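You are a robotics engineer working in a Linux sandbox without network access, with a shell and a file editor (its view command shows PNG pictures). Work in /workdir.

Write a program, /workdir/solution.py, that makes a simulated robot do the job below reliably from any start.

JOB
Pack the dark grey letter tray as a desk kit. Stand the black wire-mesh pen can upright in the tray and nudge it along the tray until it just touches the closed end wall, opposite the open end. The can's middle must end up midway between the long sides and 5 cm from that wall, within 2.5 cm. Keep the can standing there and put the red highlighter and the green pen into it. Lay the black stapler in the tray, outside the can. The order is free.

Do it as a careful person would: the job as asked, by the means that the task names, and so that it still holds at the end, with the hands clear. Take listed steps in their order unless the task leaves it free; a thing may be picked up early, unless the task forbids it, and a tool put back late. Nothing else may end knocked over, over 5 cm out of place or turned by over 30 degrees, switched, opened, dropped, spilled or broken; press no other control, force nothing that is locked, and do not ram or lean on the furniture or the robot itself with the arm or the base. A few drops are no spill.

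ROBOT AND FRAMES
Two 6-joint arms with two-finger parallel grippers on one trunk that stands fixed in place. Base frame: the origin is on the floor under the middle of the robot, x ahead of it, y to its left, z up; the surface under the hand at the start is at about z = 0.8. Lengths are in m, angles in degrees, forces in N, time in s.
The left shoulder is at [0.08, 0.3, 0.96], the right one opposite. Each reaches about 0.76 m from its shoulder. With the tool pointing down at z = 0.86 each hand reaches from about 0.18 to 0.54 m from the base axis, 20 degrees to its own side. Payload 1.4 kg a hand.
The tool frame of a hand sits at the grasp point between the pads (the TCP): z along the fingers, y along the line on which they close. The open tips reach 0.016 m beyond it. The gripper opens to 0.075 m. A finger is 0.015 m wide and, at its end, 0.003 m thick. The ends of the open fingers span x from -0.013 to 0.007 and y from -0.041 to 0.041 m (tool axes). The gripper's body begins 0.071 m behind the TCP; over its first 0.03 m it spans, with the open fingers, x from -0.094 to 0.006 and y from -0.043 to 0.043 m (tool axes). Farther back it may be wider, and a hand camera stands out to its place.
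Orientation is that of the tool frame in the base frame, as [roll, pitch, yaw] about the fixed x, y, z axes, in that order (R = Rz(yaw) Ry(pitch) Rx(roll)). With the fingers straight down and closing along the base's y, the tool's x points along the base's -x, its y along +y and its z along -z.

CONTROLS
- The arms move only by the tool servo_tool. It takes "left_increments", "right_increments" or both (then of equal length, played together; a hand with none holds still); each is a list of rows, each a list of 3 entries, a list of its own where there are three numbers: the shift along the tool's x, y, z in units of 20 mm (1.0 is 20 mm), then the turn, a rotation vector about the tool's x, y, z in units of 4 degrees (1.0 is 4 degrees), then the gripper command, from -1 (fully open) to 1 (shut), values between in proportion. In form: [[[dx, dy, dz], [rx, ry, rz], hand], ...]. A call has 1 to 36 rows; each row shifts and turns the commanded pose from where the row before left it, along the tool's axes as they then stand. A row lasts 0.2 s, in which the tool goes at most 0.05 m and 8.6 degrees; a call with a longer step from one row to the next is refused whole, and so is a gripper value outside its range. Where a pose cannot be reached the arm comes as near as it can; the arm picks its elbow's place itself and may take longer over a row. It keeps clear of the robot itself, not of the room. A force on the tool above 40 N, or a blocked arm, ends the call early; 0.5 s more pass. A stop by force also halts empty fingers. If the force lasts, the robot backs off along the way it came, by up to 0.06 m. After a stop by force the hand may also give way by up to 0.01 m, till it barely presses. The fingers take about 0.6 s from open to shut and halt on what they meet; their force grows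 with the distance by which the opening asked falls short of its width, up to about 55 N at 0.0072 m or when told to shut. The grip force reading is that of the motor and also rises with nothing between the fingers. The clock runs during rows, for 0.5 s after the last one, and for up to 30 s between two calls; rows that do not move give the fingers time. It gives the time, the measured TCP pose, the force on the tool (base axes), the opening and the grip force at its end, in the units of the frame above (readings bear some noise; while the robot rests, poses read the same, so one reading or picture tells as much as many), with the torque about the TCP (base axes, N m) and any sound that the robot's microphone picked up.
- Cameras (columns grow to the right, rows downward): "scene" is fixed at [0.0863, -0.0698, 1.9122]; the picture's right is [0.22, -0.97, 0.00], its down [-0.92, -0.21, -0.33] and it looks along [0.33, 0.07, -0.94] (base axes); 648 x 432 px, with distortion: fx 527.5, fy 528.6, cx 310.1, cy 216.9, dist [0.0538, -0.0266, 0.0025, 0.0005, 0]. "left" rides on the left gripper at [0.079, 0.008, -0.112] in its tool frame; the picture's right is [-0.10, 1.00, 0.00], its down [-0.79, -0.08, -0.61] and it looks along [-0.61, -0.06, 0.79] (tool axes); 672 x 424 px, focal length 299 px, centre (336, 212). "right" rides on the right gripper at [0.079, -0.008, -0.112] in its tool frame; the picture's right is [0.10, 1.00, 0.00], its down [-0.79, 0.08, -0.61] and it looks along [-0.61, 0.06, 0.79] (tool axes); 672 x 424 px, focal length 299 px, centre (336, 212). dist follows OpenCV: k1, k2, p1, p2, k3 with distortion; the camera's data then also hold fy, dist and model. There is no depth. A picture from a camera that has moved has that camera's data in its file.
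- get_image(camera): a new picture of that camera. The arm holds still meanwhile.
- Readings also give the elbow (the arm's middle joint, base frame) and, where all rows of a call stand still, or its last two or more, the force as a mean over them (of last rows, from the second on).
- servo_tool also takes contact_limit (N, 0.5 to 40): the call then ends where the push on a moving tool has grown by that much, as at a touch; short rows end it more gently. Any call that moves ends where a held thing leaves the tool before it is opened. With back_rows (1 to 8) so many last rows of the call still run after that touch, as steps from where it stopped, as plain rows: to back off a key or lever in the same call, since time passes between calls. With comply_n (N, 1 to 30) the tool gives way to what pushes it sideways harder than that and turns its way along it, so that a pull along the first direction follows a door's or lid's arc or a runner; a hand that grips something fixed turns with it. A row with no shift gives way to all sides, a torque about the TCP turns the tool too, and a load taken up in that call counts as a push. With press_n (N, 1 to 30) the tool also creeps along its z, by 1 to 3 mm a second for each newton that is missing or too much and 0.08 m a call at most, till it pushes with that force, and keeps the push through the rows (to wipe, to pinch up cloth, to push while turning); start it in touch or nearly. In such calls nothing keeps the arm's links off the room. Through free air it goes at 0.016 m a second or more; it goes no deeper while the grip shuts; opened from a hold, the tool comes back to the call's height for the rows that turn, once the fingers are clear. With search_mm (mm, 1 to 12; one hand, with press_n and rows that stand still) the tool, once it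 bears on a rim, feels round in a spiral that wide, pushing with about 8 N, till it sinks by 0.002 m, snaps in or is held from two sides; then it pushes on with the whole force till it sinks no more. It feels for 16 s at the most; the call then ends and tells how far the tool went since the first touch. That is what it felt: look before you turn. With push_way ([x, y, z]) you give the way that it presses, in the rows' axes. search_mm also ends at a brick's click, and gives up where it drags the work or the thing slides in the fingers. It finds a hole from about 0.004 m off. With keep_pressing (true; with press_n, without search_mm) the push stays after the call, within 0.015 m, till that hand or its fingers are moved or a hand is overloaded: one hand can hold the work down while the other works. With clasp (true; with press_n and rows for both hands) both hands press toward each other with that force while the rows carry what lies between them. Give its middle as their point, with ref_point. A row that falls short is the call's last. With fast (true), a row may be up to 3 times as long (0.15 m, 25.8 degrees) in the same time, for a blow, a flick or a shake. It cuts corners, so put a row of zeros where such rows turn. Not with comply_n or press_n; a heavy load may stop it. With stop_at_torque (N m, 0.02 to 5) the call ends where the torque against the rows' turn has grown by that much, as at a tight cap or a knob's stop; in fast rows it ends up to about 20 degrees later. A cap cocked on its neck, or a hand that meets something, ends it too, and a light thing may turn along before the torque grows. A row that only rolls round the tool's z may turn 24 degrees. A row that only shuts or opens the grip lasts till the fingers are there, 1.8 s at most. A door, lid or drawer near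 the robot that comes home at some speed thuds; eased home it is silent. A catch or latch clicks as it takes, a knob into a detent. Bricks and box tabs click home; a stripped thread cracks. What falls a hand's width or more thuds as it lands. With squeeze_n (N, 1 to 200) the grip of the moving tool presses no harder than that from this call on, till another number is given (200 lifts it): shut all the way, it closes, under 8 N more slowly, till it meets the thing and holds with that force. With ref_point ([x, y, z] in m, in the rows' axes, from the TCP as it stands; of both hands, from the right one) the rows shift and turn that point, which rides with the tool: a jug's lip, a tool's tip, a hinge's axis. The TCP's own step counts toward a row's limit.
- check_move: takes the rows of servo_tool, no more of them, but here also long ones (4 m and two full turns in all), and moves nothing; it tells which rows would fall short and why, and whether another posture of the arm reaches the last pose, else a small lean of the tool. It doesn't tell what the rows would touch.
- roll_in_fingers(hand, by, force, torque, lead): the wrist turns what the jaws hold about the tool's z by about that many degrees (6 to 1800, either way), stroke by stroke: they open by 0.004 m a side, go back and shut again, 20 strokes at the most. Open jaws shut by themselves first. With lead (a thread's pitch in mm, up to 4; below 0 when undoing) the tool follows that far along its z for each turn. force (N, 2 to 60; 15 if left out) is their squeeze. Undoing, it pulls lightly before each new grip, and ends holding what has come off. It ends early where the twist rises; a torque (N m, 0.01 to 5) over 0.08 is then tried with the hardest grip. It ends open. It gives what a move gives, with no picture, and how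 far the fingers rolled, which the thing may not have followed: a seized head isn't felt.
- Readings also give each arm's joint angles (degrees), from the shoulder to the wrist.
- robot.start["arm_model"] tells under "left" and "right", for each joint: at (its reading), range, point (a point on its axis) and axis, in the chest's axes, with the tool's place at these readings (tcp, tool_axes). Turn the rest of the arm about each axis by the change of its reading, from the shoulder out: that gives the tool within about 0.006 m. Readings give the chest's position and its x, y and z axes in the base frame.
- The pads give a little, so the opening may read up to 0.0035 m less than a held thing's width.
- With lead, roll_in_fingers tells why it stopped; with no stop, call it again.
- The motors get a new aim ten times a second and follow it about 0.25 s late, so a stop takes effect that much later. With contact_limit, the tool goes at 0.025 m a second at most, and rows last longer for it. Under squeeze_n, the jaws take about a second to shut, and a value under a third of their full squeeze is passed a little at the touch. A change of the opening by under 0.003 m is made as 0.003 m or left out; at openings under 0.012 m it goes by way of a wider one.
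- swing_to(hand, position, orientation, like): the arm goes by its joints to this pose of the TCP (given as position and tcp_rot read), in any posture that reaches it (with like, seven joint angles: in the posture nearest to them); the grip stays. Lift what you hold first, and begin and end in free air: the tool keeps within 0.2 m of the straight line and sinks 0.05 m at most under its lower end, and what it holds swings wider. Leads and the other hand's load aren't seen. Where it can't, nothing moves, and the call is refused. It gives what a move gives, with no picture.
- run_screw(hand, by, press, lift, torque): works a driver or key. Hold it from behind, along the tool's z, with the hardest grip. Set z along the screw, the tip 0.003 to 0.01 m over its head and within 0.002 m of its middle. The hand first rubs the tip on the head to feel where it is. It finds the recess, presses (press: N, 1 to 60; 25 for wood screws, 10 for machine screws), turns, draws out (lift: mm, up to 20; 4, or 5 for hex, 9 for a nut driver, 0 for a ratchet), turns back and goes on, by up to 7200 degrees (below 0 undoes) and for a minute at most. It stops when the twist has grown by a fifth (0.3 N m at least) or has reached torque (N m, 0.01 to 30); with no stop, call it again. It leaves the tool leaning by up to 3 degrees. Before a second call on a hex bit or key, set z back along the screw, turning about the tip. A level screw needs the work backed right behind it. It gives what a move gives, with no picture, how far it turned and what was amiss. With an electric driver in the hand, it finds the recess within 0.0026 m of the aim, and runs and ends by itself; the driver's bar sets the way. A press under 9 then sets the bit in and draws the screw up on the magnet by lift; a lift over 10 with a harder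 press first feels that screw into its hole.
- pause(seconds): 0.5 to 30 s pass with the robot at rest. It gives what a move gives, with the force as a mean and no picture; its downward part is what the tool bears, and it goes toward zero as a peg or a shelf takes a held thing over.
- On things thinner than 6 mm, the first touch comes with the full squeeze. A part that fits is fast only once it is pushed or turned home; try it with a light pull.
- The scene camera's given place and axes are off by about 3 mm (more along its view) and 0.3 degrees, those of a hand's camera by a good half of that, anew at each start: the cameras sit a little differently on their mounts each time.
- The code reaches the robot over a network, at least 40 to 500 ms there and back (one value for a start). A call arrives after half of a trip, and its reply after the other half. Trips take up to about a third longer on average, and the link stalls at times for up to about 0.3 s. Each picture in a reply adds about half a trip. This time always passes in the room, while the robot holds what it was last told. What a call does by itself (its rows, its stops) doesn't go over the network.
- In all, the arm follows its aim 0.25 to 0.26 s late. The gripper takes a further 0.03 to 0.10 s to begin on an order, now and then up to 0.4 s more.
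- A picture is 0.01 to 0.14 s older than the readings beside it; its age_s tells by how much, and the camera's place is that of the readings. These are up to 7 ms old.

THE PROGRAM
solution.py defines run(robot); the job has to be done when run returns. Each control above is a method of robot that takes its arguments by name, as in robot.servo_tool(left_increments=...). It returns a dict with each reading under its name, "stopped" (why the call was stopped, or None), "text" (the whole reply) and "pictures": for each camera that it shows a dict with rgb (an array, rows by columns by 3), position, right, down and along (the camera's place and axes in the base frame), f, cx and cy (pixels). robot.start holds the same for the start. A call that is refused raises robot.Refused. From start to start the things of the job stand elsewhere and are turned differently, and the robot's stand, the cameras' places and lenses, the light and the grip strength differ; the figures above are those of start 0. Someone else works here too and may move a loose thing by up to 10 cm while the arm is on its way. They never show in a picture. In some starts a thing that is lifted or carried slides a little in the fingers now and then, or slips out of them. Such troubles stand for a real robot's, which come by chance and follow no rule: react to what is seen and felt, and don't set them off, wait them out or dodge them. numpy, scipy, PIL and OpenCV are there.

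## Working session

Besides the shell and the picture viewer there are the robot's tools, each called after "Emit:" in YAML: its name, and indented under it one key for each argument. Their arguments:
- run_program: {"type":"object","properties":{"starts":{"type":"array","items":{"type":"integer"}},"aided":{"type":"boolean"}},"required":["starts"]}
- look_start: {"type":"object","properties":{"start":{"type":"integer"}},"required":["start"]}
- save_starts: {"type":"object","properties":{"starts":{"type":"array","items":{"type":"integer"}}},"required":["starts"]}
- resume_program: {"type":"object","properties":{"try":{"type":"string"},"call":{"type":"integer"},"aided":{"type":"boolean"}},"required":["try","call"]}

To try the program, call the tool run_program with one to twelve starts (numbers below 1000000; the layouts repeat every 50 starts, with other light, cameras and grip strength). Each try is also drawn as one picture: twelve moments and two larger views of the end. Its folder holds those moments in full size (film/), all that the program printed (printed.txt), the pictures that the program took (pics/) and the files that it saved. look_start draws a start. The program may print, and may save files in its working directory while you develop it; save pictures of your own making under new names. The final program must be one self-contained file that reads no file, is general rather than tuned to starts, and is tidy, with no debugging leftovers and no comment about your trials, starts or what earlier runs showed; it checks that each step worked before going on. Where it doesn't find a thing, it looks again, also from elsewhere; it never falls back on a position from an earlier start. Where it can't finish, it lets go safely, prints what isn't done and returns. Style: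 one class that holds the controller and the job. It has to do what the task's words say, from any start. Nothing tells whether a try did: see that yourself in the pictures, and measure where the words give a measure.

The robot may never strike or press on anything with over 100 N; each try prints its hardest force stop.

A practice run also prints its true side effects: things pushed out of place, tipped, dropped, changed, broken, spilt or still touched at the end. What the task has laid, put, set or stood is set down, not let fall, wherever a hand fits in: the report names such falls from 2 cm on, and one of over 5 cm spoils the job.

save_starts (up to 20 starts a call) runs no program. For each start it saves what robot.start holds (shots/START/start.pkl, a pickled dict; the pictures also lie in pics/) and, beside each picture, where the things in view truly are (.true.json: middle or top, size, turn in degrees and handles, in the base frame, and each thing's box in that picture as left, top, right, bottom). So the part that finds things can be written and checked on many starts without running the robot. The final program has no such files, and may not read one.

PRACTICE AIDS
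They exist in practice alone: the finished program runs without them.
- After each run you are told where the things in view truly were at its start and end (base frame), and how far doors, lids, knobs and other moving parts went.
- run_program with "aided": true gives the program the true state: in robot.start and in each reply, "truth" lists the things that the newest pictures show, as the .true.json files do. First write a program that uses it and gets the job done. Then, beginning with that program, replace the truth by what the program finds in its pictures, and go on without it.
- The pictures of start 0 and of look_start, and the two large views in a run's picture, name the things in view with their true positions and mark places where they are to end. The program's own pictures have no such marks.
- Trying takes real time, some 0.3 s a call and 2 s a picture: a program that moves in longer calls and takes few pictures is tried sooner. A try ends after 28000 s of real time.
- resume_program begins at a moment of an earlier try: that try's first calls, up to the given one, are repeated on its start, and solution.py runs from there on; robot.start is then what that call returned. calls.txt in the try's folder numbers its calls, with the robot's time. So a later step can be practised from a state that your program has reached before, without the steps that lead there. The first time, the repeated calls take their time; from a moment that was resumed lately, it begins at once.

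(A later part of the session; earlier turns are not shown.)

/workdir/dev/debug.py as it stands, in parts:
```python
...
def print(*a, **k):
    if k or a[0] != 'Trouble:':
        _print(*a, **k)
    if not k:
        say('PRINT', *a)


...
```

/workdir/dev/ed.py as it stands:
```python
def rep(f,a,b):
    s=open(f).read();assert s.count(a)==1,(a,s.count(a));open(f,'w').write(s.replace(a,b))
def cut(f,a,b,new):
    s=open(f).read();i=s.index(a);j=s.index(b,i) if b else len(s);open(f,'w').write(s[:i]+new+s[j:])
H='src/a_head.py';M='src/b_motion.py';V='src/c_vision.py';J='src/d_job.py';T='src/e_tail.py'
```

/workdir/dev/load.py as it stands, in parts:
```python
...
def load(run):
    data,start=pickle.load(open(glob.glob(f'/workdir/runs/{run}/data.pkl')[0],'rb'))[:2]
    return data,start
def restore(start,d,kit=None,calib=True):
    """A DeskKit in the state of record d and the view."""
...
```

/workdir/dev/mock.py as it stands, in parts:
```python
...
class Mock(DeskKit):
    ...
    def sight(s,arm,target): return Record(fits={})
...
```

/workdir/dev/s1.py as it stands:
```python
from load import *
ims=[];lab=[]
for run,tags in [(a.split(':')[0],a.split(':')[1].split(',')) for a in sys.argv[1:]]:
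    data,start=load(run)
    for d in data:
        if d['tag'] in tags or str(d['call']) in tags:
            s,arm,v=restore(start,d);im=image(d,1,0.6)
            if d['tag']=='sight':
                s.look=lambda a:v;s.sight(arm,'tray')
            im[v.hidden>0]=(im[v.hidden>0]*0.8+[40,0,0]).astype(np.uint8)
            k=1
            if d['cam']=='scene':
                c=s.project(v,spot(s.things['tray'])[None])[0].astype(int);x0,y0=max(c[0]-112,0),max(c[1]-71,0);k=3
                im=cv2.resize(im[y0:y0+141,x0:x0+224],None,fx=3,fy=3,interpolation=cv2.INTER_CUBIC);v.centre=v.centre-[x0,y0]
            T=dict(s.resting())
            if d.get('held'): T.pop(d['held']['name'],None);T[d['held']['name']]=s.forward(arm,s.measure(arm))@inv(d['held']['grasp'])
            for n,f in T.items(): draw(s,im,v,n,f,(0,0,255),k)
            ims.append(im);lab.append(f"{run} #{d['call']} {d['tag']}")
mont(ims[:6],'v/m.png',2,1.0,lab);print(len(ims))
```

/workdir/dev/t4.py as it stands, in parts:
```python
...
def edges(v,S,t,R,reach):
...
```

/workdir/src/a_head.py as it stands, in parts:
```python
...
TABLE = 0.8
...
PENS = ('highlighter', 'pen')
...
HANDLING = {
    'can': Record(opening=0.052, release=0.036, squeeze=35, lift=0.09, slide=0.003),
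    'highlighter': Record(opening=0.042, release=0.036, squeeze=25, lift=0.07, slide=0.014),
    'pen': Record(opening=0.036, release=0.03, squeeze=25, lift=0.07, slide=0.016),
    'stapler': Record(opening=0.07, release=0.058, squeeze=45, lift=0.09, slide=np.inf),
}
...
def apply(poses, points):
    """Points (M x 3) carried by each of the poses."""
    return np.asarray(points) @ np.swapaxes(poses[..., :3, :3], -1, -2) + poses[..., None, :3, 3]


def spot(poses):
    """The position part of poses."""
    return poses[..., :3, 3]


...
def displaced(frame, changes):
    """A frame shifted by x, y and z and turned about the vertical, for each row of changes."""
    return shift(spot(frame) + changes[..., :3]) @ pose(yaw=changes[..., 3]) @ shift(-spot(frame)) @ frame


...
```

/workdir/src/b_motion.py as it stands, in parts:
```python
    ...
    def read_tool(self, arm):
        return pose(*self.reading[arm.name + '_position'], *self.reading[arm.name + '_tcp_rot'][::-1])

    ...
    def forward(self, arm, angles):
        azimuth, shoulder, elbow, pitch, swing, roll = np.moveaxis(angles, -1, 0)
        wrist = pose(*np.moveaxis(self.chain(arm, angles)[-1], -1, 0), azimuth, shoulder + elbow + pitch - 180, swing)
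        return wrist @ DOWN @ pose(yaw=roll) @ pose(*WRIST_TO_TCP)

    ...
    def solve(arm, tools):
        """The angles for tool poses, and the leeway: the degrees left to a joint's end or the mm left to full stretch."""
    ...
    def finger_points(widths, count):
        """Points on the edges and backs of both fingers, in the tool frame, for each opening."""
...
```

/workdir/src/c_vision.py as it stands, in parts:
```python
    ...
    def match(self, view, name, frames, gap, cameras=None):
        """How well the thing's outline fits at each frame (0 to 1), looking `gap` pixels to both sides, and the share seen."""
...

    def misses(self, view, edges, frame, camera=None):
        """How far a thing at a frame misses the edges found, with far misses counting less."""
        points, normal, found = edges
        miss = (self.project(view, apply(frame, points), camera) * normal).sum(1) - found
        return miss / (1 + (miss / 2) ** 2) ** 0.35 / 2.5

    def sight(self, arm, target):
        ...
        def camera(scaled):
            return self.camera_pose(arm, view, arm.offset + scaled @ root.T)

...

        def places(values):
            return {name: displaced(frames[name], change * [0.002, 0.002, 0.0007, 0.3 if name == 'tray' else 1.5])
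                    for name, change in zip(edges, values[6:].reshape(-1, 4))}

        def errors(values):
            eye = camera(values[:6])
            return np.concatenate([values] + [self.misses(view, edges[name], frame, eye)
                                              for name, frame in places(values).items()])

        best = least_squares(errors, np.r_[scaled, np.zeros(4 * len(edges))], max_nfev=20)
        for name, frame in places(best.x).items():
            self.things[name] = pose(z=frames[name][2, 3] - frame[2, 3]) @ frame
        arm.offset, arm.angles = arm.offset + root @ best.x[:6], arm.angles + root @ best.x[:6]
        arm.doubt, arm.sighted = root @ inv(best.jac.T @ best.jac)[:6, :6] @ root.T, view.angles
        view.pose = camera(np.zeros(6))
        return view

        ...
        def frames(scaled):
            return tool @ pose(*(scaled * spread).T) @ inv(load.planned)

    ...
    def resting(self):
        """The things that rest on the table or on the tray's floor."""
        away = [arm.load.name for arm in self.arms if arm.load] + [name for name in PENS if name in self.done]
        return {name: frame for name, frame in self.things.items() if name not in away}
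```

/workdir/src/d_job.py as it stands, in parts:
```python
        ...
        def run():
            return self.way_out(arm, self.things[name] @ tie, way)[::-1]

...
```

```bash
cd /workdir && export OMP_NUM_THREADS=1 && python3 dev/s1.py 013_start11:299,303,305,355 013_start23:127,129 && grep "sight.* l " runs/013_start11/log.txt | sed 's/<[a-z<_]*//; s/  sight //' | cut -c1-150 | awk 'NR%2==1'
```

```text
6
#9 l show [-26  15  81  62  21 -28] off [-2.7 -1.3 -1.  -0.5  2.9  2.1] jump [-0 -10 17] *tra 0.77/0.7[-3 -5]+0 can 0.71/0.8[0 -5]
#56 l show [-35  37  69  33  10   8] off [-2.4 -1.9  0.9 -1.6  3.4  2.9] jump [-5 -4 -3] tra 0.79/0.4[-4 -5]+0 *can 0.60/0.9[0 -5]
#62 l descend [-35  44  74  13  -5  -3] off [-2.6 -2.4  2.4 -2.7  3.9  3.4] jump [-0 1 -0] tra 0.55/0.3[-4 -6]+0 *can 0.49/0.7[3 -6]
#76 l show [-13  51  57  19   8 -19] off [-2.2 -2.7  2.7 -2.4  3.9  2. ] jump [1 1 0] *tra 0.73/0.3[-3 -7]+0
#83 l descend [-12  66  30  40  10 -19] off [-2.4 -2.1  3.1 -3.   3.7  1.5] jump [0 -1 -2] *tra 0.79/0.3[-2 -6]+0
#97 l show [-11  38  60  30 -22 -53] off [-2.1 -3.   3.2 -3.4  3.   2.5] jump [4 2 -2] tra 0.50/0.4[-4 -8]+1 *can 0.61/1.0[6 -7]
#103 l descend [-14  44  75   7  -1 -18] off [-2.1 -3.8  5.5 -4.7  2.   2.4] jump [-1 -0 -2] tra 0.45/0.4[-4 -5]+1 *can 0.40/0.7[9 -10]
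#120 l show [-19   6 109  73   8 -86] off [-3.3 -4.8  3.7 -4.2  1.8  1.2] jump [2 -12 7] tra 0.76/0.4[-2 -7]+0 *sta 0.83/1.0[-1 -3]-0
#126 l descend [-17   7 123  54  18 -89] off [-3.3 -4.9  3.7 -4.   1.4  1.6] jump [0 -0 0] tra 0.36/0.3[-2 -7]+0 *sta 0.72/0.9[-1 -3]-0
#144 l show [-18   3 110  78  14 -82] off [-2.7 -3.8  2.5 -3.2  0.7  1.3] jump [4 -11 8] tra 0.78/0.4[-3 -8]+0 *sta 0.84/1.0[-1 -4]+1
#150 l descend [-15   7 124  53  19 -88] off [-3.  -4.3  3.  -2.9  0.6  0.7] jump [-1 -1 0] tra 0.50/0.3[-2 -8]+0 *sta 0.75/0.9[0 -3]+1
#163 l descend [-13  61  33  67   3 -18] off [-1.9 -2.5  3.7 -4.7  2.3  2. ] jump [4 3 -3] *tra 0.88/0.3[-2 -9]+0 can 0.33/0.1[-2 -9]
#174 l check [-12  31  60  52  -2 -12] off [-2.1 -4.2  4.2 -3.4  2.6  2.2] jump [-9 2 9] *tra 0.78/0.5[-3 -6]+0 can 0.65/1.0[-1 -6] sta 0.71/0.2[7 -5]
#183 l descend [-48  62  42  66  -3 -90] off [-2.7 -3.   4.2 -5.2  2.5  2. ] jump [-1 -1 -2] *hig 0.81/0.8[-0 -3]-1 pen 0.78/0.4[-3 -6]-0
#193 l show [ -9  52  29  63 -19  -5] off [-2.3 -3.   4.3 -3.9  3.4  2.4] jump [-3 9 -3] tra 0.74/0.3[-3 -7]+1 *can 0.68/1.0[1 -8]
#200 l descend [ -6  74  38 -17 -30  -1] off [-2.2 -2.7  4.8 -4.   3.1  3.2] jump [-1 1 -8] *can 0.40/0.5[1 -8]
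#215 l check [-18  22  77  32   2  94] off [-2.5 -4.1  3.4 -3.1  3.7  2.6] jump [-3 -0 7] *tra 0.81/0.5[-0 -5]+0 can 0.59/1.0[1 -7] sta 0.53/1.0[15 -6
#225 l descend [-44  63  39  70 -10  29] off [-2.4 -3.6  3.8 -3.4  3.7  2.6] jump [0 1 -3] *pen 0.80/0.6[-3 -6]-1
#239 l check [-16  27  54  62   4   0] off [-2.2 -4.2  3.7 -2.9  2.9  2.2] jump [-4 -1 6] *tra 0.81/0.5[-3 -7]+0 can 0.67/1.0[-0 -8] sta 0.68/0.2[-1 -
#248 l show [-44  59  41  77  -5  24] off [-1.8 -4.   3.9 -3.2  3.1  1.7] jump [5 0 -1] *pen 0.65/1.0[-1 -6]+0
#254 l descend [-46  65  39  68  -9  29] off [-1.8 -3.7  4.  -3.5  3.   1.9] jump [0 -0 -2] *pen 0.63/0.7[-2 -6]+1
#273 l show [-42  59  39  80  -6  28] off [-1.8 -4.5  4.7 -3.8  3.2  2.1] jump [4 2 -0] *pen 0.65/1.0[-1 -6]+1
#279 l descend [-46  65  41  68  -9  29] off [-1.9 -4.3  4.8 -3.9  3.   2.3] jump [-0 -0 -1] *pen 0.69/0.8[-1 -6]+1
#293 l check [-14  35  56  62  15  12] off [-2.3 -5.1  5.2 -3.3  3.   2.2] jump [-4 -3 1] *tra 0.67/0.5[-1 -6]+0 can 0.71/0.5[-0 -8] sta 0.77/1.0[3 -8
#303 l descend [-48  64  39  80  -3  33] off [-2.  -4.7  5.  -4.2  3.1  2.4] jump [-1 1 -2] *pen 0.61/0.7[-0 -6]+0
#313 l check [ -9  29  55  61  -5 -16] off [-2.3 -5.2  5.3 -3.6  3.   2.4] jump [-4 -1 2] *tra 0.76/0.5[-4 -7]+0 can 0.65/1.0[-1 -9] sta 0.74/0.2[-1 -
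#322 l descend [-47  64  39  80  -3  34] off [-2.3 -4.7  4.8 -4.1  3.3  2.3] jump [-1 1 -2] *pen 0.61/0.7[-0 -7]+0
#332 l check [-20  45  47  35  27  45] off [-2.2 -4.5  5.  -3.   3.2  2.2] jump [-2 2 -5] *tra 0.86/0.4[-3 -7]+0 can 0.71/1.0[-1 -8] sta 0.18/0.5[45 -
#341 l show [-45  55  48  81   0  39] off [-2.1 -4.2  4.3 -4.6  2.9  2.1] jump [2 -0 -1] tra 0.53/0.1[-3 -6]+0 *pen 0.63/1.0[-0 -6]-0
#347 l descend [-47  68  34  81  -3  33] off [-2.1 -4.   4.4 -4.3  2.9  2.3] jump [-0 1 -1] *pen 0.65/0.7[0 -6]+1
#361 l show [-18  46  48  40  27   8] off [-2.5 -4.5  5.1 -3.1  2.9  2.1] jump [-1 3 2] tra 0.76/0.2[-3 -6]+0 *can 0.56/1.0[1 -8] sta 0.73/0.2[5 -5]-1
#368 l descend [-20  68  40  -8  34  -8] off [-2.5 -4.5  5.1 -3.1  2.9  2.1] jump [0 0 0] 
#382 l check [-22  25  67  69 -18  -5] off [-2.5 -4.5  4.1 -3.9  3.4  2. ] jump [2 -3 6] *tra 0.65/0.5[-3 -6]+0 can 0.53/1.0[1 -8] sta 0.74/1.0[5 -6]-
```

View /workdir/v/m.png

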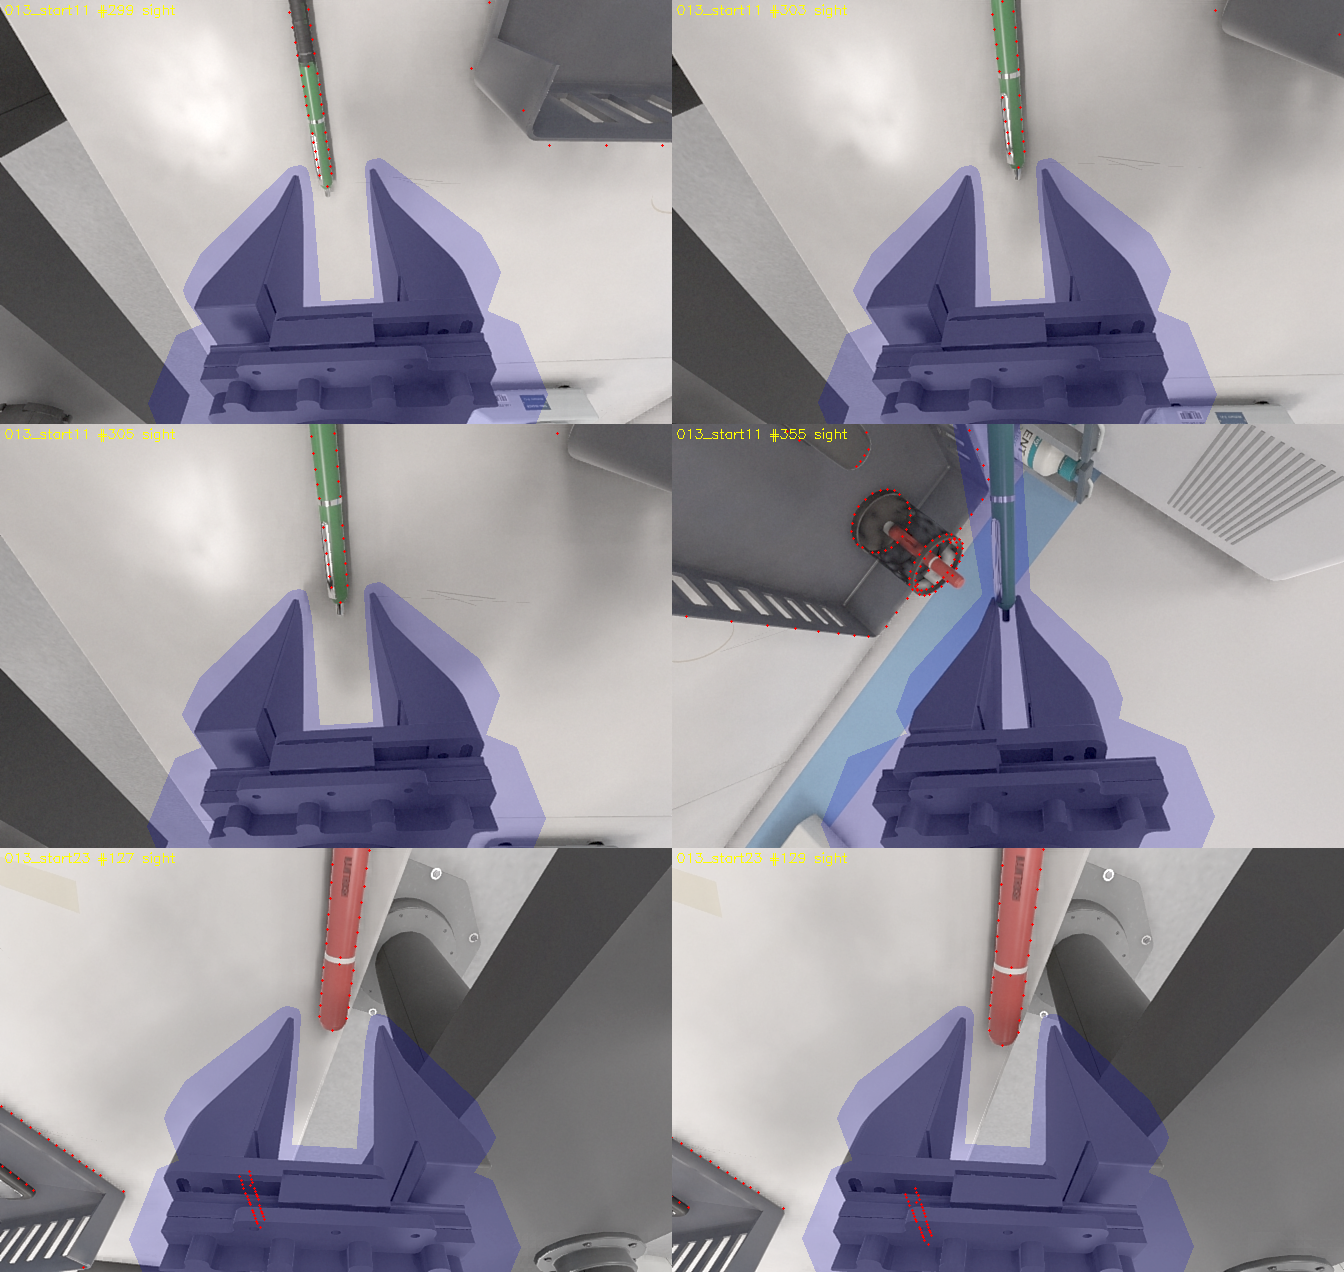

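```bash
cd /workdir && export OMP_NUM_THREADS=1 OPENBLAS_NUM_THREADS=1 && cat > dev/r1.py <<'E'
"""Replays the sights of runs with the present code; error of the fingertips' height at table touches, and of held things."""
from load import *
from multiprocessing import Pool
def one(run):
    data,start,moves=pickle.load(open(run+'/data.pkl','rb'))
    ev=sorted([(d['call'],0,d) for d in data if d['tag'] in('sight',)]+[(m['call'],1,m) for m in moves],key=lambda e:e[:2])
    kit=None;out=[];leg=0;name=None;sc=[]
    for i,(call,kind,d) in enumerate(ev):
        if kind==0:
            kit,arm,v=restore(start,d,kit,calib=kit is None)
            kit.look=lambda a:v
            ld=[a.load for a in kit.arms if a.load]
            tgt='tray'
            if 'pick' in d['where'] or 'pic' in d['where'][-4:]:
                tool=kit.read_tool(arm);tgt=min((n for n in kit.resting() if n!='tray'),key=lambda n:norm((spot(kit.things[n])-spot(tool))[:2]))
            elif 'push' in d['where'] or 'nudge' in d['where'] or (ld and ld[0].name in PENS): tgt='can'
            view=kit.sight(arm,tgt);del kit.look;name=tgt
        else:
            leg=leg+1 if d['tag'].startswith('descend<pick') else 0
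            if leg==4 and name in PENS:
                arm=kit.arms[d['arm']=='right']
                def low(off): return (apply(kit.forward(arm,d['got']+off),kit.finger_points(HANDLING[name].opening,8))[:,2].min()-TABLE)*1e3
                old=[e for c,k,e in ev[i:] if k==0 or 0][:1]
                out.append((run[14:],call,name[0],low(arm.offset)))
    return out
runs=sorted(sum([glob.glob('/workdir/runs/'+a) for a in sys.argv[2:]],[]))
runs=[r for r in runs if glob.glob(r+'/data.pkl')]
with Pool(2) as p: res=sum(p.map(one,runs,1),[])
pickle.dump(res,open('/workdir/v/r1_%s.pkl'%sys.argv[1],'wb'))
for n in 'hp':
    e=np.array([r[3] for r in res if r[2]==n]);print(n,len(e),'mean %.1f sd %.1f'%(e.mean(),e.std()),np.sort(e).round().astype(int))
E
cd dev; time python3 r1.py base '012_start*' '013_start*'
```

```text
h 36 mean 0.5 sd 2.7 [-6 -4 -3 -3 -3 -2 -2 -2 -1 -1 -1 -1  0  0  0  0  0  0  0  1  1  1  1  1  2  2  2  2  2  3  4  4  4  4  5  8]
p 37 mean 4.0 sd 4.8 [-3 -2 -2 -1 -1  0  0  1  1  1  1  1  1  2  2  2  2  2  2  3  3  3  3  4  7  7  7  8  8  8  8  9 11 12 13 15 15]
real	6m37.481s
user	12m38.238s
sys	0m3.715s
```

```bash
cd /workdir && export OMP_NUM_THREADS=1 OPENBLAS_NUM_THREADS=1 && rm -rf src_v4 && cp -r src src_v4 && cat > dev/p8.py <<'E'
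import sys;sys.path.insert(0,'dev')
from ed import *
rep(V,'''    def misses(self, view, edges, frame, camera=None):
        """How far a thing at a frame misses the edges found, with far misses counting less."""''','''    def misses(self, view, edges, frame, camera=None, swell=0):
        """How far a thing's outline, swollen by some pixels, misses the edges found; far misses count less."""''')
rep(V,"* normal).sum(1) - found","* normal).sum(1) + swell - found")
cut(V,"        def places(values):","        best = least_squares(errors, np.r_[scaled","""        def places(values):
            return {name: displaced(frames[name], change[:4] * [0.002, 0.002, 0.0007, 0.3 if name == 'tray' else 1.5])
                    for name, change in zip(edges, values[6:].reshape(-1, 5))}

        def errors(values):
            eye = camera(values[:6])
            return np.concatenate([values] + [self.misses(view, edges[name], frame, eye, 2 * swell)
                                              for (name, frame), swell in zip(places(values).items(), values[10::5])])

""")
rep(V,"np.zeros(4 * len(edges))","np.zeros(5 * len(edges))")
E
python3 dev/p8.py; cd dev; time python3 r1.py swell '012_start*' '013_start*'
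```

```text
h 36 mean 0.5 sd 2.8 [-6 -5 -3 -3 -3 -2 -2 -2 -2 -2 -1  0  0  0  0  0  0  1  1  1  1  1  1  1  1  2  2  2  2  2  3  4  4  5  5  8]
p 37 mean 4.5 sd 5.0 [-2 -2 -1 -1  0  0  0  0  0  1  1  1  1  1  1  2  2  2  3  3  3  3  4  5  7  8  9  9  9  9 10 11 11 12 14 14 16]
real	6m34.006s
user	12m36.339s
sys	0m2.849s
```

```bash
cd /workdir && python3 - <<'E'
import pickle,numpy as np
a=pickle.load(open('v/r1_base.pkl','rb'));b=pickle.load(open('v/r1_swell.pkl','rb'))
cache={}
for x,y in sorted(zip(a,b),key=lambda t:-t[0][3]):
    if x[2]!='p': continue
    if x[0] not in cache: cache={x[0]:pickle.load(open('runs/%s/data.pkl'%x[0],'rb'))}
    d,_,mv=cache[x[0]]
    m=[m for m in mv if m['call']==x[1]][0];t=m['truth']['pen']
    print(x[0],x[1],'%.0f %.0f'%(x[3],y[3]),m['arm'][0],m['got'].round().astype(int),'roll',t.get('tilt',0),'F',np.round(m['force']).astype(int),'push %.0f'%0)
E
```

```text
013_start11 307 15 16 l [-47  68  36  78  -3  33] roll 90 F [ 6 -6 12] push 0
013_start11 326 15 14 l [-47  69  35  78  -3  33] roll 90 F [ 4 -6 11] push 0
013_start11 281 13 12 l [-46  64  43  64  -9  29] roll 90 F [-4  4  8] push 0
013_start11 349 12 11 l [-47  68  38  77  -3  33] roll 90 F [ 4 -5 10] push 0
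013_start11 256 11 14 l [-46  65  42  66  -9  29] roll 72 F [ 4 -4  9] push 0
013_start11 229 9 11 l [-45  64  44  65 -10  28] roll 0 F [ 5 -3  8] push 0
013_start59 275 8 9 l [-35  58  54  59   5 -40] roll 54 F [ 4 -3  8] push 0
013_start59 306 8 10 l [-35  57  56  58   5 -40] roll 54 F [ 5 -5  9] push 0
013_start59 401 8 9 l [-33  55  60  55   4 -35] roll 54 F [ 5 -3  8] push 0
013_start59 339 8 9 l [-34  58  55  59   5 -40] roll 54 F [ 6 -4  9] push 0
013_start59 432 7 8 l [-33  55  60  55   5 -35] roll 54 F [ 7 -6  9] push 0
013_start59 370 7 9 l [-34  55  60  56   4 -39] roll 54 F [ 3 -2  8] push 0
013_start59 244 7 7 l [-14  62  48  62   6 -43] roll 0 F [ 6 -3  7] push 0
012_start2 267 4 5 l [-43  66  38  63   5   6] roll 0 F [ 2 -2  5] push 0
013_start5 169 3 2 l [ -3  31 104  46  -1 -97] roll 0 F [2 1 9] push 0
013_start12 247 3 3 r [ 36  25 113  19 -14  31] roll 36 F [-2 -2  8] push 0
013_start10 200 3 3 r [ 53  32 102  45   2 -44] roll 0 F [-1 -1  7] push 0
012_start13 197 3 2 l [-28  47  76  59  -3 -53] roll 0 F [ 3 -1  6] push 0
013_start19 207 2 1 l [-48  30 105  38   3 -11] roll 0 F [2 0 9] push 0
012_start37 172 2 3 l [-36  40  93  55  13  58] roll 0 F [-2  0  5] push 0
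013_start7 212 2 3 l [-32  54  68  66  15  60] roll 0 F [-3  1  4] push 0
012_start25 211 2 1 l [-37  44  91  57  21  60] roll 0 F [-2  1  7] push 0
012_start32 200 2 1 l [-38  59  54  62   9  63] roll 0 F [ 3 -3  6] push 0
012_start32 224 2 2 l [-38  60  52  63   8  63] roll 18 F [-2  2  4] push 0
012_start4 278 1 1 l [-47  60  52  69   0  57] roll 0 F [-4  4  3] push 0
012_start68 251 1 0 l [-47  62  46  58  -1  34] roll 0 F [-4  5  5] push 0
013_start16 198 1 4 r [ 61  48  82  69 -15 -39] roll 0 F [1 4 7] push 0
013_start14 178 1 0 l [-48  56  63  70   7  28] roll 0 F [-1  0  5] push 0
013_start23 308 1 0 l [-54  44  85  64   2  17] roll 0 F [-1  0  4] push 0
013_start12 223 1 1 r [ 28  29 106  38   6  39] roll 0 F [2 1 7] push 0
013_start22 275 -0 0 l [ -13   26  121   27  -24 -101] roll 0 F [-2  0  5] push 0
013_start15 266 -0 0 r [21 48 74 56  0 64] roll 0 F [4 2 5] push 0
013_start59 468 -1 1 r [27 56 61 66  9 88] roll 54 F [-1  0  4] push 0
013_start19 244 -1 -1 r [ 58  45  84  61  -9 -37] roll 36 F [0 1 4] push 0
012_start28 183 -2 -2 r [ 59  33 101  39 -11 -31] roll 0 F [1 1 6] push 0
012_start6 232 -2 -2 r [ 44  69  38  74 -16 -73] roll 0 F [-9 -8  3] push 0
013_start12 291 -3 -1 r [ 48  55  61  62   0 -13] roll 54 F [0 1 4] push 0
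```

```bash
cd /workdir && export OMP_NUM_THREADS=1 && cat > dev/r2.py <<'E'
import re,glob,numpy as np
np.set_printoptions(suppress=True,precision=2,linewidth=200)
X=[];Y=[];per=[]
for f in sorted(glob.glob('/workdir/runs/01[0-3]_start*/log.txt')):
  for side in 'lr':
    q=[];o=[]
    for l in open(f):
        m=re.match(r'  sight #\d+ (.) \S+ \[(.*?)\] off \[(.*?)\] jump.*?tra ([\d.]+)/([\d.]+)',l)
        if m and m[1]==side and float(m[4])>0.5 and float(m[5])>=0.3: q.append(np.array(m[2].split(),float));o.append(np.array(m[3].split(),float))
    if len(q)<8: continue
    q=np.radians(q[1:]);o=np.array(o[1:])
    F=np.c_[np.sin(q[:,1]),np.sin(q[:,1]+q[:,2]-0.24),np.sin(q[:,1]+q[:,2]+q[:,3]),q[:,0]*(1 if side=='l' else -1),np.sin(q[:,4]),np.sin(q[:,5])]
    F-=F.mean(0);oo=o-o.mean(0);X.append(F);Y.append(oo)
    k=np.linalg.solve(F[:,:3].T@F[:,:3]+0.1*np.eye(3),F[:,:3].T@oo)
    per.append(np.r_[k[0,1:4],k[2,1:4],o.mean(0)])
X=np.vstack(X);Y=np.vstack(Y);k=np.linalg.lstsq(X,Y,rcond=None)[0]
print(len(X));print(k);print('sd',Y.std(0),(Y-X@k).std(0))
per=np.array(per);print(len(per));print(per.mean(0));print(per.std(0))
E
python3 dev/r2.py
```

```text
787
[[ 0.06  0.45  0.19  0.04  0.27  0.09]
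 [-0.01  0.79 -1.    0.35 -0.22 -0.23]
 [-0.17  0.52 -0.54  0.68  0.4   0.23]
 [ 0.02 -0.18  0.13  0.1  -0.18  0.  ]
 [-0.14 -0.11  0.25 -0.09 -0.35 -0.11]
 [ 0.06  0.03 -0.    0.01 -0.04  0.03]]
sd [0.31 0.56 0.85 0.68 0.51 0.44] [0.31 0.53 0.85 0.67 0.49 0.44]
45
[ 0.24  0.51 -0.17  0.42 -0.58  0.64 -0.38 -0.8   0.86 -0.35  0.5   0.43]
[0.89 1.46 1.15 0.7  1.22 0.99 0.69 1.27 1.71 2.05 1.25 2.3 ]
```

```bash
cd /workdir && cp src_v4/* src/ && for s in 15 59 12; do echo "== $s"; grep -v "park\|^  sight.*check\|travel<check" runs/013_start$s/log.txt | awk '/^NUDGE/{p=1} /^PLAN/{p=0} p' | sed 's/<push_can//; s/<nudge//; s/<approach//; s/SURVEY\(.*\) tra .*can in tray/SURVEY\1/; s/yaw.*tilt/tilt/; s/ off \[[^]]*\]//' | cut -c1-150 | uniq | head -56; done
```

```text
== 15
NUDGE from [64 32 -0] l 0.7 w53 a0
  push [-25.  52.  59.  31.   0.  71.] [636 78 893]
    #64 t164 l jaws<push_can n2 at [205 509 1038] e[-0 -0 -0] a0.1 F[1 -0 0] w0.0530  
    #67 t175 l travel<show<pu n41 at [648 74 975] e[1 -0 -0] a0.3 F[5 -3 1] w0.0530  
  sight #68 l show<push_can< [-26  55  39  47   9  84] jump [-1 1 -10] tra 0.23/0.4[-6 3]-0 *can 0.61/1.0[-11 1] pen 0.56/0.4[-5 3]-1
    #69 t179 l travel<push_ca n6 at [637 63 961] e[3 -0 3] a0.6 F[-7 2 -0] w0.0530  
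    #71 t181 l descend<push_can n4 at [632 64 928] e[-3 1 -5] a0.8 F[8 -5 2] w0.0530  
  sight #72 l descend<push_can [-25  54  46  42  -1  69] jump [-0 -1 4] tra 0.24/0.5[-6 3]-0 *can 0.66/0.6[-10 1] pen 0.42/0.8[-5 3]+0
    #73 t184 l descend<push_can n4 at [633 63 910] e[-2 -0 -5] a0.6 F[-10 4 -1] w0.0530  
  sight #74 l descend<push_can [-25  54  50  38  -2  69] jump [-0 -0 0] tra 0.25/0.4[-6 3]-0 *can 0.66/0.6[-10 1] pen 0.46/0.8[-5 3]+1
    #75 t186 l descend<push_can n3 at [635 64 907] e[1 1 5] a0.4 F[4 -3 1] w0.0530  
    #76 t188 l descend<push_can n4 at [635 62 893] e[1 -0 0] a0.5 F[2 -1 2] w0.0530  
  MOVED #77 pen pot [654 116 853] by [0 2 0] tilt 0
    #77 t190 l push_can n6 at [637 78 895] e[0 -3 2] a0.3 F[6 -4 0] w0.0530  
  MOVED #78 pen pot [654 118 853] by [17 38 0] tilt 0
    #78 t193 l push_can n13 at [642 128 892] e[-1 1 -1] a0.1 F[6 -2 0] w0.0530  
  MOVED #79 pen pot [671 156 853] by [9 9 0] tilt 0
    #79 t196 l push_can n11 at [646 151 893] e[-0 0 -0] a0.1 F[5 -2 0] w0.0530  
  pushed_to 1.3
    #80 t197 l withdraw<push_can n2 at [644 138 894] e[-0 -1 1] a0.3 F[-7 2 0] w0.0530  
    #81 t199 l withdraw<push_can n7 at [644 139 958] e[-0 1 -1] a0.2 F[-2 2 -2] w0.0530  
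SURVEY #88 [101 -17 4] true [103 -15 4]
NUDGE from [101 -17 4] l 1.3 w53 a0
  push [-18.  59.  48.  25.   3.  44.] [694 135 895]
    #89 t232 l jaws<push_can n2 at [205 510 1037] e[-0 -0 -0] a0.1 F[2 2 2] w0.0530  
    #92 t243 l travel<show<pu n40 at [687 148 1017] e[0 -3 1] a0.2 F[-1 -1 1] w0.0530  
  sight #93 l show<push_can< [-17  49  47  35   1  80] jump [1 0 -11] tra 0.73/0.4[-4 3]-0 *can 0.47/1.0[-3 -1] pen 0.15/0.2[-5 3]-1
    #94 t247 l travel<push_ca n11 at [694 127 958] e[-2 1 0] a0.2 F[-5 2 -0] w0.0530  
    #96 t249 l descend<push_can n4 at [703 124 932] e[1 -0 -1] a0.4 F[-2 1 2] w0.0530  
  sight #97 l descend<push_can [-18  63  35  33   3  42] jump [2 3 -0] tra 0.83/0.4[-4 3]-0 *can 0.65/0.6[-2 -2] hig 0.09/0.1[-8 5]-0
    #98 t252 l descend<push_can n4 at [704 122 917] e[-0 -0 0] a0.2 F[-5 1 0] w0.0530  
  sight #99 l descend<push_can [-18  67  30  36   3  42] jump [-0 0 -0] tra 0.78/0.4[-5 3]-0 *can 0.63/0.6[-2 -1] hig 0.12/0.2[-8 5]-0
    #100 t255 l descend<push_can n3 at [703 123 895] e[-2 0 -8] a0.8 F[-7 2 0] w0.0530  
    #101 t256 l descend<push_can n2 at [706 122 894] e[0 0 -2] a0.2 F[2 -2 1] w0.0530  
    #102 t257 l push_can n4 at [701 129 903] e[3 -0 7] a0.5 F[15 -5 1] w0.0530  
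  MOVED #103 pen pot [680 165 853] by [-10 9 0] tilt 0
    #103 t260 l push_can n9 at [679 145 901] e[1 -2 6] a1.4 F[8 -3 0] w0.0530  
  MOVED #104 pen pot [670 174 853] by [0 9 0] tilt 0
    #104 t262 l push_can n8 at [667 157 892] e[-1 0 -3] a0.6 F[7 -3 0] w0.0530  
  pushed_to 5.2
  MOVED #105 pen pot [670 183 853] by [6 -1 0] tilt 0
    #105 t263 l withdraw<push_can n2 at [675 152 890] e[-2 3 -5] a1.0 F[-7 3 1] w0.0530  
    #106 t266 l withdraw<push_can n7 at [674 151 952] e[-1 -1 -1] a0.3 F[-7 2 -3] w0.0530  
SURVEY #112 [125 -2 4] true [118 -16 4]
== 59
NUDGE from [88 -58 0] l 2.6 w43 a0
  push [-18.  52.  74. -16. -13.  14.] [690 74 900]
    #96 t216 l jaws<push_can n2 at [206 507 1038] e[-1 -0 -0] a0.2 F[2 1 2] w0.0434  
    #98 t224 l travel<show<pu n32 at [680 172 1029] e[-0 1 -1] a0.4 F[-3 1 -0] w0.0434  
  sight #99 l show<push_can< [-12  37  69  11 -10  52] jump [-0 -1 1] tra 0.64/0.5[2 -2]-0 *can 0.67/0.9[2 -9] hig 0.55/0.2[3 -6]-1
    #100 t228 l travel<push_ca n11 at [681 84 954] e[-1 -1 -4] a0.7 F[-2 1 1] w0.0434  
    #102 t230 l descend<push_can n3 at [684 85 938] e[2 -0 3] a0.4 F[-2 -0 2] w0.0434  
  sight #103 l descend<push_can [-16  47  74 -10 -15  13] jump [-0 -5 -2] tra 0.47/0.3[2 -1]-0 *can 0.63/0.7[2 -9]
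    #104 t232 l descend<push_can n4 at [682 85 919] e[-0 1 -0] a0.5 F[0 -1 2] w0.0434  
  sight #105 l descend<push_can [-15  48  76 -12 -15  13] jump [-1 0 -2] tra 0.18/0.4[2 -1]-0 *can 0.42/0.7[2 -9]
    #106 t234 l descend<push_can n3 at [680 85 901] e[-3 1 -6] a1.1 F[-3 1 1] w0.0434  
    #107 t235 l descend<push_can n2 at [684 84 906] e[2 -1 6] a0.8 F[-2 0 2] w0.0434  
  MOVED #108 pen pot [733 57 853] by [7 -3 0] tilt 0
    #108 t236 l push_can n5 at [694 70 900] e[0 -2 0] a0.5 F[-9 4 0] w0.0434  
  MOVED #109 pen pot [740 54 853] by [30 -29 0] tilt 0
    #109 t239 l push_can n12 at [723 38 899] e[1 2 -0] a0.4 F[-8 3 1] w0.0434  
  MOVED #110 pen pot [770 25 853] by [12 -18 0] tilt 0
    #110 t242 l push_can n11 at [737 19 900] e[0 0 1] a0.4 F[-10 4 0] w0.0434  
  pushed_to 5.8
    #111 t243 l withdraw<push_can n2 at [726 27 894] e[-3 -1 -6] a0.6 F[11 -5 -1] w0.0434  
    #112 t245 l withdraw<push_can n6 at [727 28 958] e[1 1 6] a0.5 F[-3 0 -2] w0.0434  
SURVEY #118 [119 7 4] true [117 5 4]
SURVEY #124 [117 9 4] true [117 5 4]
PRINT Trouble: found no way to move the can
SURVEY #131 [118 5 4] true [117 5 4]
SURVEY #136 [116 6 4] true [117 5 4]
PRINT Trouble: found no way to move the can
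SURVEY #141 [117 6 4] true [117 5 4]
PRINT Trouble: found no way to move the can
SURVEY #146 [116 7 4] true [117 5 4]
PRINT Trouble: found no way to move the can
SURVEY #153 [118 5 4] true [117 5 4]
PRINT Trouble: found no way to move the can
SURVEY #158 [118 6 4] true [117 5 4]
== 12
NUDGE from [49 -3 -0] r 1.4 w41 a0
  push [24. 48. 78. -5. -7. 52.] [645 -26 895]
    #64 t152 r jaws<push_can n2 at [205 -507 1037] e[-2 1 -0] a0.3 F[0 0 1] w0.0403  
    #66 t160 r travel<show<pu n32 at [617 -3 1003] e[1 -1 0] a0.2 F[0 -1 0] w0.0403  
  sight #67 r show<push_can< [27 35 77  2 -6 72] jump [-1 2 0] tra 0.34/0.4[-4 -8]+0 *can 0.83/1.0[-11 -10]
    #68 t163 r travel<push_ca n6 at [629 -21 958] e[-0 -0 -0] a0.4 F[-7 -2 -0] w0.0403  
    #70 t165 r descend<push_can n4 at [630 -22 932] e[0 -1 -0] a0.3 F[-1 0 2] w0.0403  
  sight #71 r descend<push_can [26 42 78 -3 -8 52] jump [-2 2 0] tra 0.46/0.3[-3 -7]+0 *can 0.70/0.7[-10 -11]
    #72 t167 r descend<push_can n4 at [630 -21 916] e[-0 1 1] a0.3 F[-1 0 2] w0.0403  
  sight #73 r descend<push_can [26 43 80 -6 -8 52] jump [-0 0 0] tra 0.45/0.3[-3 -6]+0 *can 0.61/0.7[-10 -12]
    #74 t169 r descend<push_can n4 at [631 -23 903] e[0 -1 -0] a0.3 F[1 0 2] w0.0403  
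    #75 t170 r descend<push_can n3 at [631 -23 895] e[0 -0 -0] a0.2 F[-8 -3 0] w0.0403  
    #76 t172 r push_can n6 at [648 -28 895] e[-1 1 -0] a0.4 F[-7 -2 1] w0.0403  
  MOVED #77 pen pot [706 -18 853] by [28 7 0] tilt 0
    #77 t176 r push_can n14 at [698 -44 893] e[-1 -1 -1] a0.5 F[-8 -3 1] w0.0403  
  MOVED #78 pen pot [734 -11 853] by [4 2 0] tilt 0
    #78 t179 r push_can n12 at [724 -52 897] e[1 -1 2] a0.3 F[-8 -3 -0] w0.0403  
  pushed_to 1.4
    #79 t180 r withdraw<push_can n2 at [710 -48 889] e[-2 -1 -6] a1.2 F[3 0 -2] w0.0403  
    #80 t182 r withdraw<push_can n7 at [710 -48 957] e[0 0 4] a0.9 F[-11 -4 -2] w0.0403  
SURVEY #86 [84 23 4] true [82 21 4]
NUDGE from [84 23 4] r 0.8 w57 a0
  push [ 32.  67.  58.  -8. -10. -95.] [696 12 875]
    #87 t212 r jaws<push_can n2 at [207 -510 1038] e[-1 1 -0] a0.4 F[1 -1 2] w0.0565  
    #90 t223 r travel<show<pu n43 at [695 16 975] e[1 1 -2] a0.2 F[-12 -9 -1] w0.0565  
  sight #91 r show<push_can< [ 33  58  53  -1 -10 -94] jump [6 -2 -5] tra 0.80/0.1[-4 -8]-0 *can 0.63/1.0[-3 -8]
    #92 t225 r travel<push_ca n5 at [682 24 959] e[-0 0 1] a0.3 F[-4 -3 2] w0.0565  
    #94 t227 r descend<push_can n5 at [682 22 922] e[-0 -2 -3] a0.4 F[1 0 2] w0.0565  
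  sight #95 r descend<push_can [ 35  59  59  -4 -13 -93] jump [1 -0 1] tra 0.88/0.2[-5 -9]-0 *can 0.69/0.8[-3 -7]
    #96 t229 r descend<push_can n5 at [682 25 903] e[-1 1 -0] a0.5 F[-7 -7 2] w0.0565  
  sight #97 r descend<push_can [ 36  61  60  -7 -14 -93] jump [1 -1 1] tra 0.87/0.2[-6 -9]+0 *can 0.75/0.7[-3 -7]
    #98 t232 r descend<push_can n4 at [682 25 886] e[-1 -0 -0] a0.2 F[-5 -5 2] w0.0565  
    #99 t233 r descend<push_can n4 at [683 24 872] e[-1 -1 -3] a0.5 F[-6 -4 2] w0.0565  
    #100 t235 r push_can n5 at [695 15 879] e[2 -0 4] a1.1 F[-10 -6 2] w0.0565  
  MOVED #101 pen pot [738 -9 853] by [19 -17 0] tilt 0
    #101 t237 r push_can n10 at [716 -10 876] e[-0 2 1] a0.5 F[-1 0 -1] w0.0565  
  MOVED #102 pen pot [757 -26 853] by [12 -15 0] tilt 0
    #102 t240 r push_can n10 at [729 -26 874] e[-0 -0 -1] a0.2 F[-8 -3 1] w0.0565  
  pushed_to 0.1
    #103 t241 r withdraw<push_can n2 at [720 -18 870] e[-0 -1 -5] a0.7 F[3 1 -1] w0.0565  
    #104 t243 r withdraw<push_can n8 at [721 -18 957] e[1 -0 5] a0.6 F[7 4 -3] w0.0565  
SURVEY #113 [122 3 4] true [122 2 4]
```

```bash
cd /workdir && export OMP_NUM_THREADS=1 && grep "sight.*check\|^SURVEY" runs/013_start15/log.txt | sed "s/<find<survey<survey//; s/\['.*'\]//" | cut -c1-220 | sed -n 2,12p; c=$(grep "sight.*check" runs/013_start15/log.txt | sed 's/.*sight #\([0-9]*\).*/\1/' | head -4 | tr '\n' ','); python3 dev/s1.py 013_start15:${c}74,99
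```

```text
SURVEY #21 tra 0.71/1.0[-6 3]-0 | can 0.51/1.0[-7 4] | sta 0.85/1.0[-4 5]-0 | hig 0.68/1.0[-8 5]-0 | pen 0.78/1.0[-5 3]-1 [] can in tray [-292 37 -0] true [-293 37 0]
  sight #62 l check [-17  29  67  54   1  -9] off [-1.4 -1.3  1.8 -0.9  1.6  0.5] jump [-5 2 -4] *tra 0.10/0.8[-6 3]-0 can 0.88/1.0[-12 0] hig 0.59/0.3[-10 5]-0
SURVEY #63 tra 0.71/1.0[-6 3]-0 | can^ 0.88/1.0[-11 0] | sta 0.85/1.0[-4 5]-0 | hig 0.68/1.0[-8 5]-0 | pen 0.77/1.0[-5 3]-1  can in tray [64 32 -0] true [65 25 4]
  sight #87 l check [-18  27  59  58 -16 -22] off [-1.2 -2.4  2.  -1.5  1.4  1.7] jump [1 2 15] *tra 0.68/0.8[-4 2]-0 can 0.06/1.0[-26 19] hig 0.00/0.0[-8 5]-0
SURVEY #88 tra 0.71/1.0[-5 4]-0 | can^ 0.76/1.0[-2 1] | sta 0.85/1.0[-4 5]-0 | hig 0.68/1.0[-8 5]-0 | pen 0.77/1.0[-5 3]-1  can in tray [101 -17 4] true [103 -15 4]
  sight #111 l check [-20  32  63  51  -6 -13] off [-0.8 -2.1  3.2 -1.8  1.3  1. ] jump [-2 1 0] *tra 0.20/0.8[-5 3]-0 can 0.56/1.0[-19 4] hig 0.69/0.7[-9 4]+0
SURVEY #112 tra 0.72/1.0[-5 3]-0 | can^ 0.56/1.0[-20 5] | sta 0.85/1.0[-4 5]-0 | hig 0.68/1.0[-8 5]-0 | pen 0.77/1.0[-5 3]-1  can in tray [125 -2 4] true [118 -16 4]
  sight #147 l check [-11  34  62  56   4 -19] off [-1.1 -2.4  3.1 -1.4  1.5  1. ] jump [-2 -1 2] *tra 0.29/0.7[-5 3]-0 can 0.76/0.8[-12 2] sta 0.71/1.0[-6 1]+1
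SURVEY #148 tra 0.73/1.0[-5 3]-0 | can^ 0.76/0.8[-12 2] | sta^ 0.70/1.0[-6 2]+3 | hig 0.68/1.0[-8 5]-0 | pen 0.77/1.0[-5 3]-1  can in tray [121 -9 4] true [119 -17 4]
  sight #183 l check [ -9  22  67  58 -13 -18] off [-0.5 -3.1  3.  -1.6  1.1  2.1] jump [1 4 6] *tra 0.47/0.8[-7 3]-0 can 0.78/0.9[-6 3] sta 0.76/1.0[-3 0]+2
SURVEY #184 tra 0.73/1.0[-5 3]-0 | can^ 0.79/0.9[-6 4] | sta^ 0.77/1.0[-2 -2]+2 | hig 0.72/1.0[-6 4]+0 | pen 0.77/1.0[-5 3]-1  can in tray [120 -17 4] true [119 -17 4]
6
```

View /workdir/v/m.png

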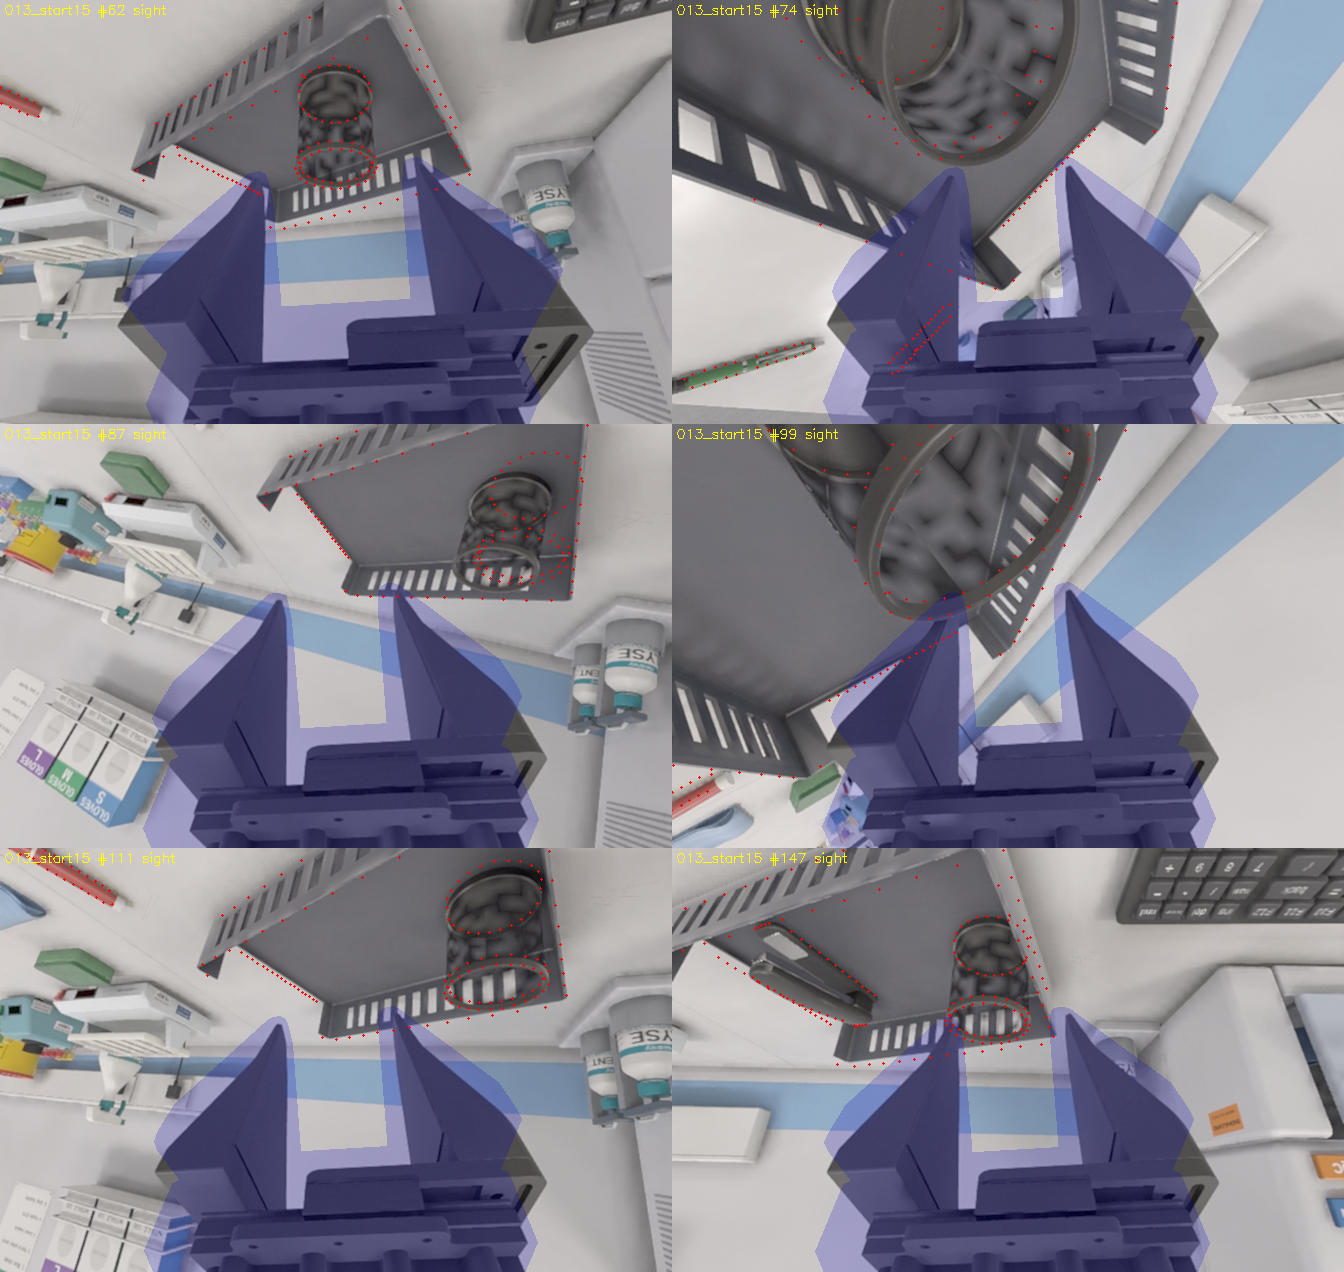

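```bash
cd /workdir && python3 - <<'E'
import re,glob,collections,numpy as np
c=collections.defaultdict(list)
for f in sorted(glob.glob('/workdir/runs/01[23]_start*/log.txt')):
    for l in open(f):
        m=re.match(r'  sight #(\d+) (.) (\S+) \[(.*?)\] off \[(.*?)\] jump.*?tra (-?[\d.]+)/([\d.]+)',l)
        if m and float(m[7])>=0.3: c[m[3].split('<')[0]+'/'+m[3].split('<')[-1][:5]].append((float(m[6]),f.split('/')[3][2:].replace('_start','_')+'#'+m[1]))
for k,v in c.items():
    s=np.array([x[0] for x in v]);print(k,len(v),'med %.2f'%np.median(s),'<0.4: %d'%(s<0.4).sum(),' '.join('%.2f(%s)'%x for x in sorted(v)[:4]))
E
```

```text
show/_run_ 88 med 0.65 <0.4: 0 0.44(3_11#16) 0.48(2_2#23) 0.48(2_37#16) 0.49(2_37#19)
show/put 107 med 0.71 <0.4: 0 0.46(2_6#200) 0.47(2_2#273) 0.49(3_19#250) 0.50(2_68#39)
descend/put 102 med 0.73 <0.4: 12 0.17(3_59#183) 0.20(3_59#181) 0.21(2_6#130) 0.21(3_22#210)
check/surve 205 med 0.68 <0.4: 12 0.10(3_15#62) 0.20(3_15#111) 0.22(3_12#62) 0.23(2_28#65)
show/nudge 16 med 0.74 <0.4: 1 0.34(2_25#71) 0.47(2_28#70) 0.47(2_37#67) 0.60(2_68#106)
descend/nudge 49 med 0.70 <0.4: 6 0.14(2_59#101) 0.18(3_59#105) 0.24(3_15#72) 0.25(3_15#74)
show/pick 60 med 0.53 <0.4: 11 0.12(3_59#267) 0.18(3_59#298) 0.21(3_59#331) 0.25(3_59#393)
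descend/pick 83 med 0.50 <0.4: 24 0.12(2_32#125) 0.16(2_4#150) 0.16(3_22#189) 0.21(3_22#187)
show/ 15 med 0.64 <0.4: 3 0.23(3_15#68) 0.29(3_22#92) 0.34(3_12#67) 0.50(3_11#97)
```

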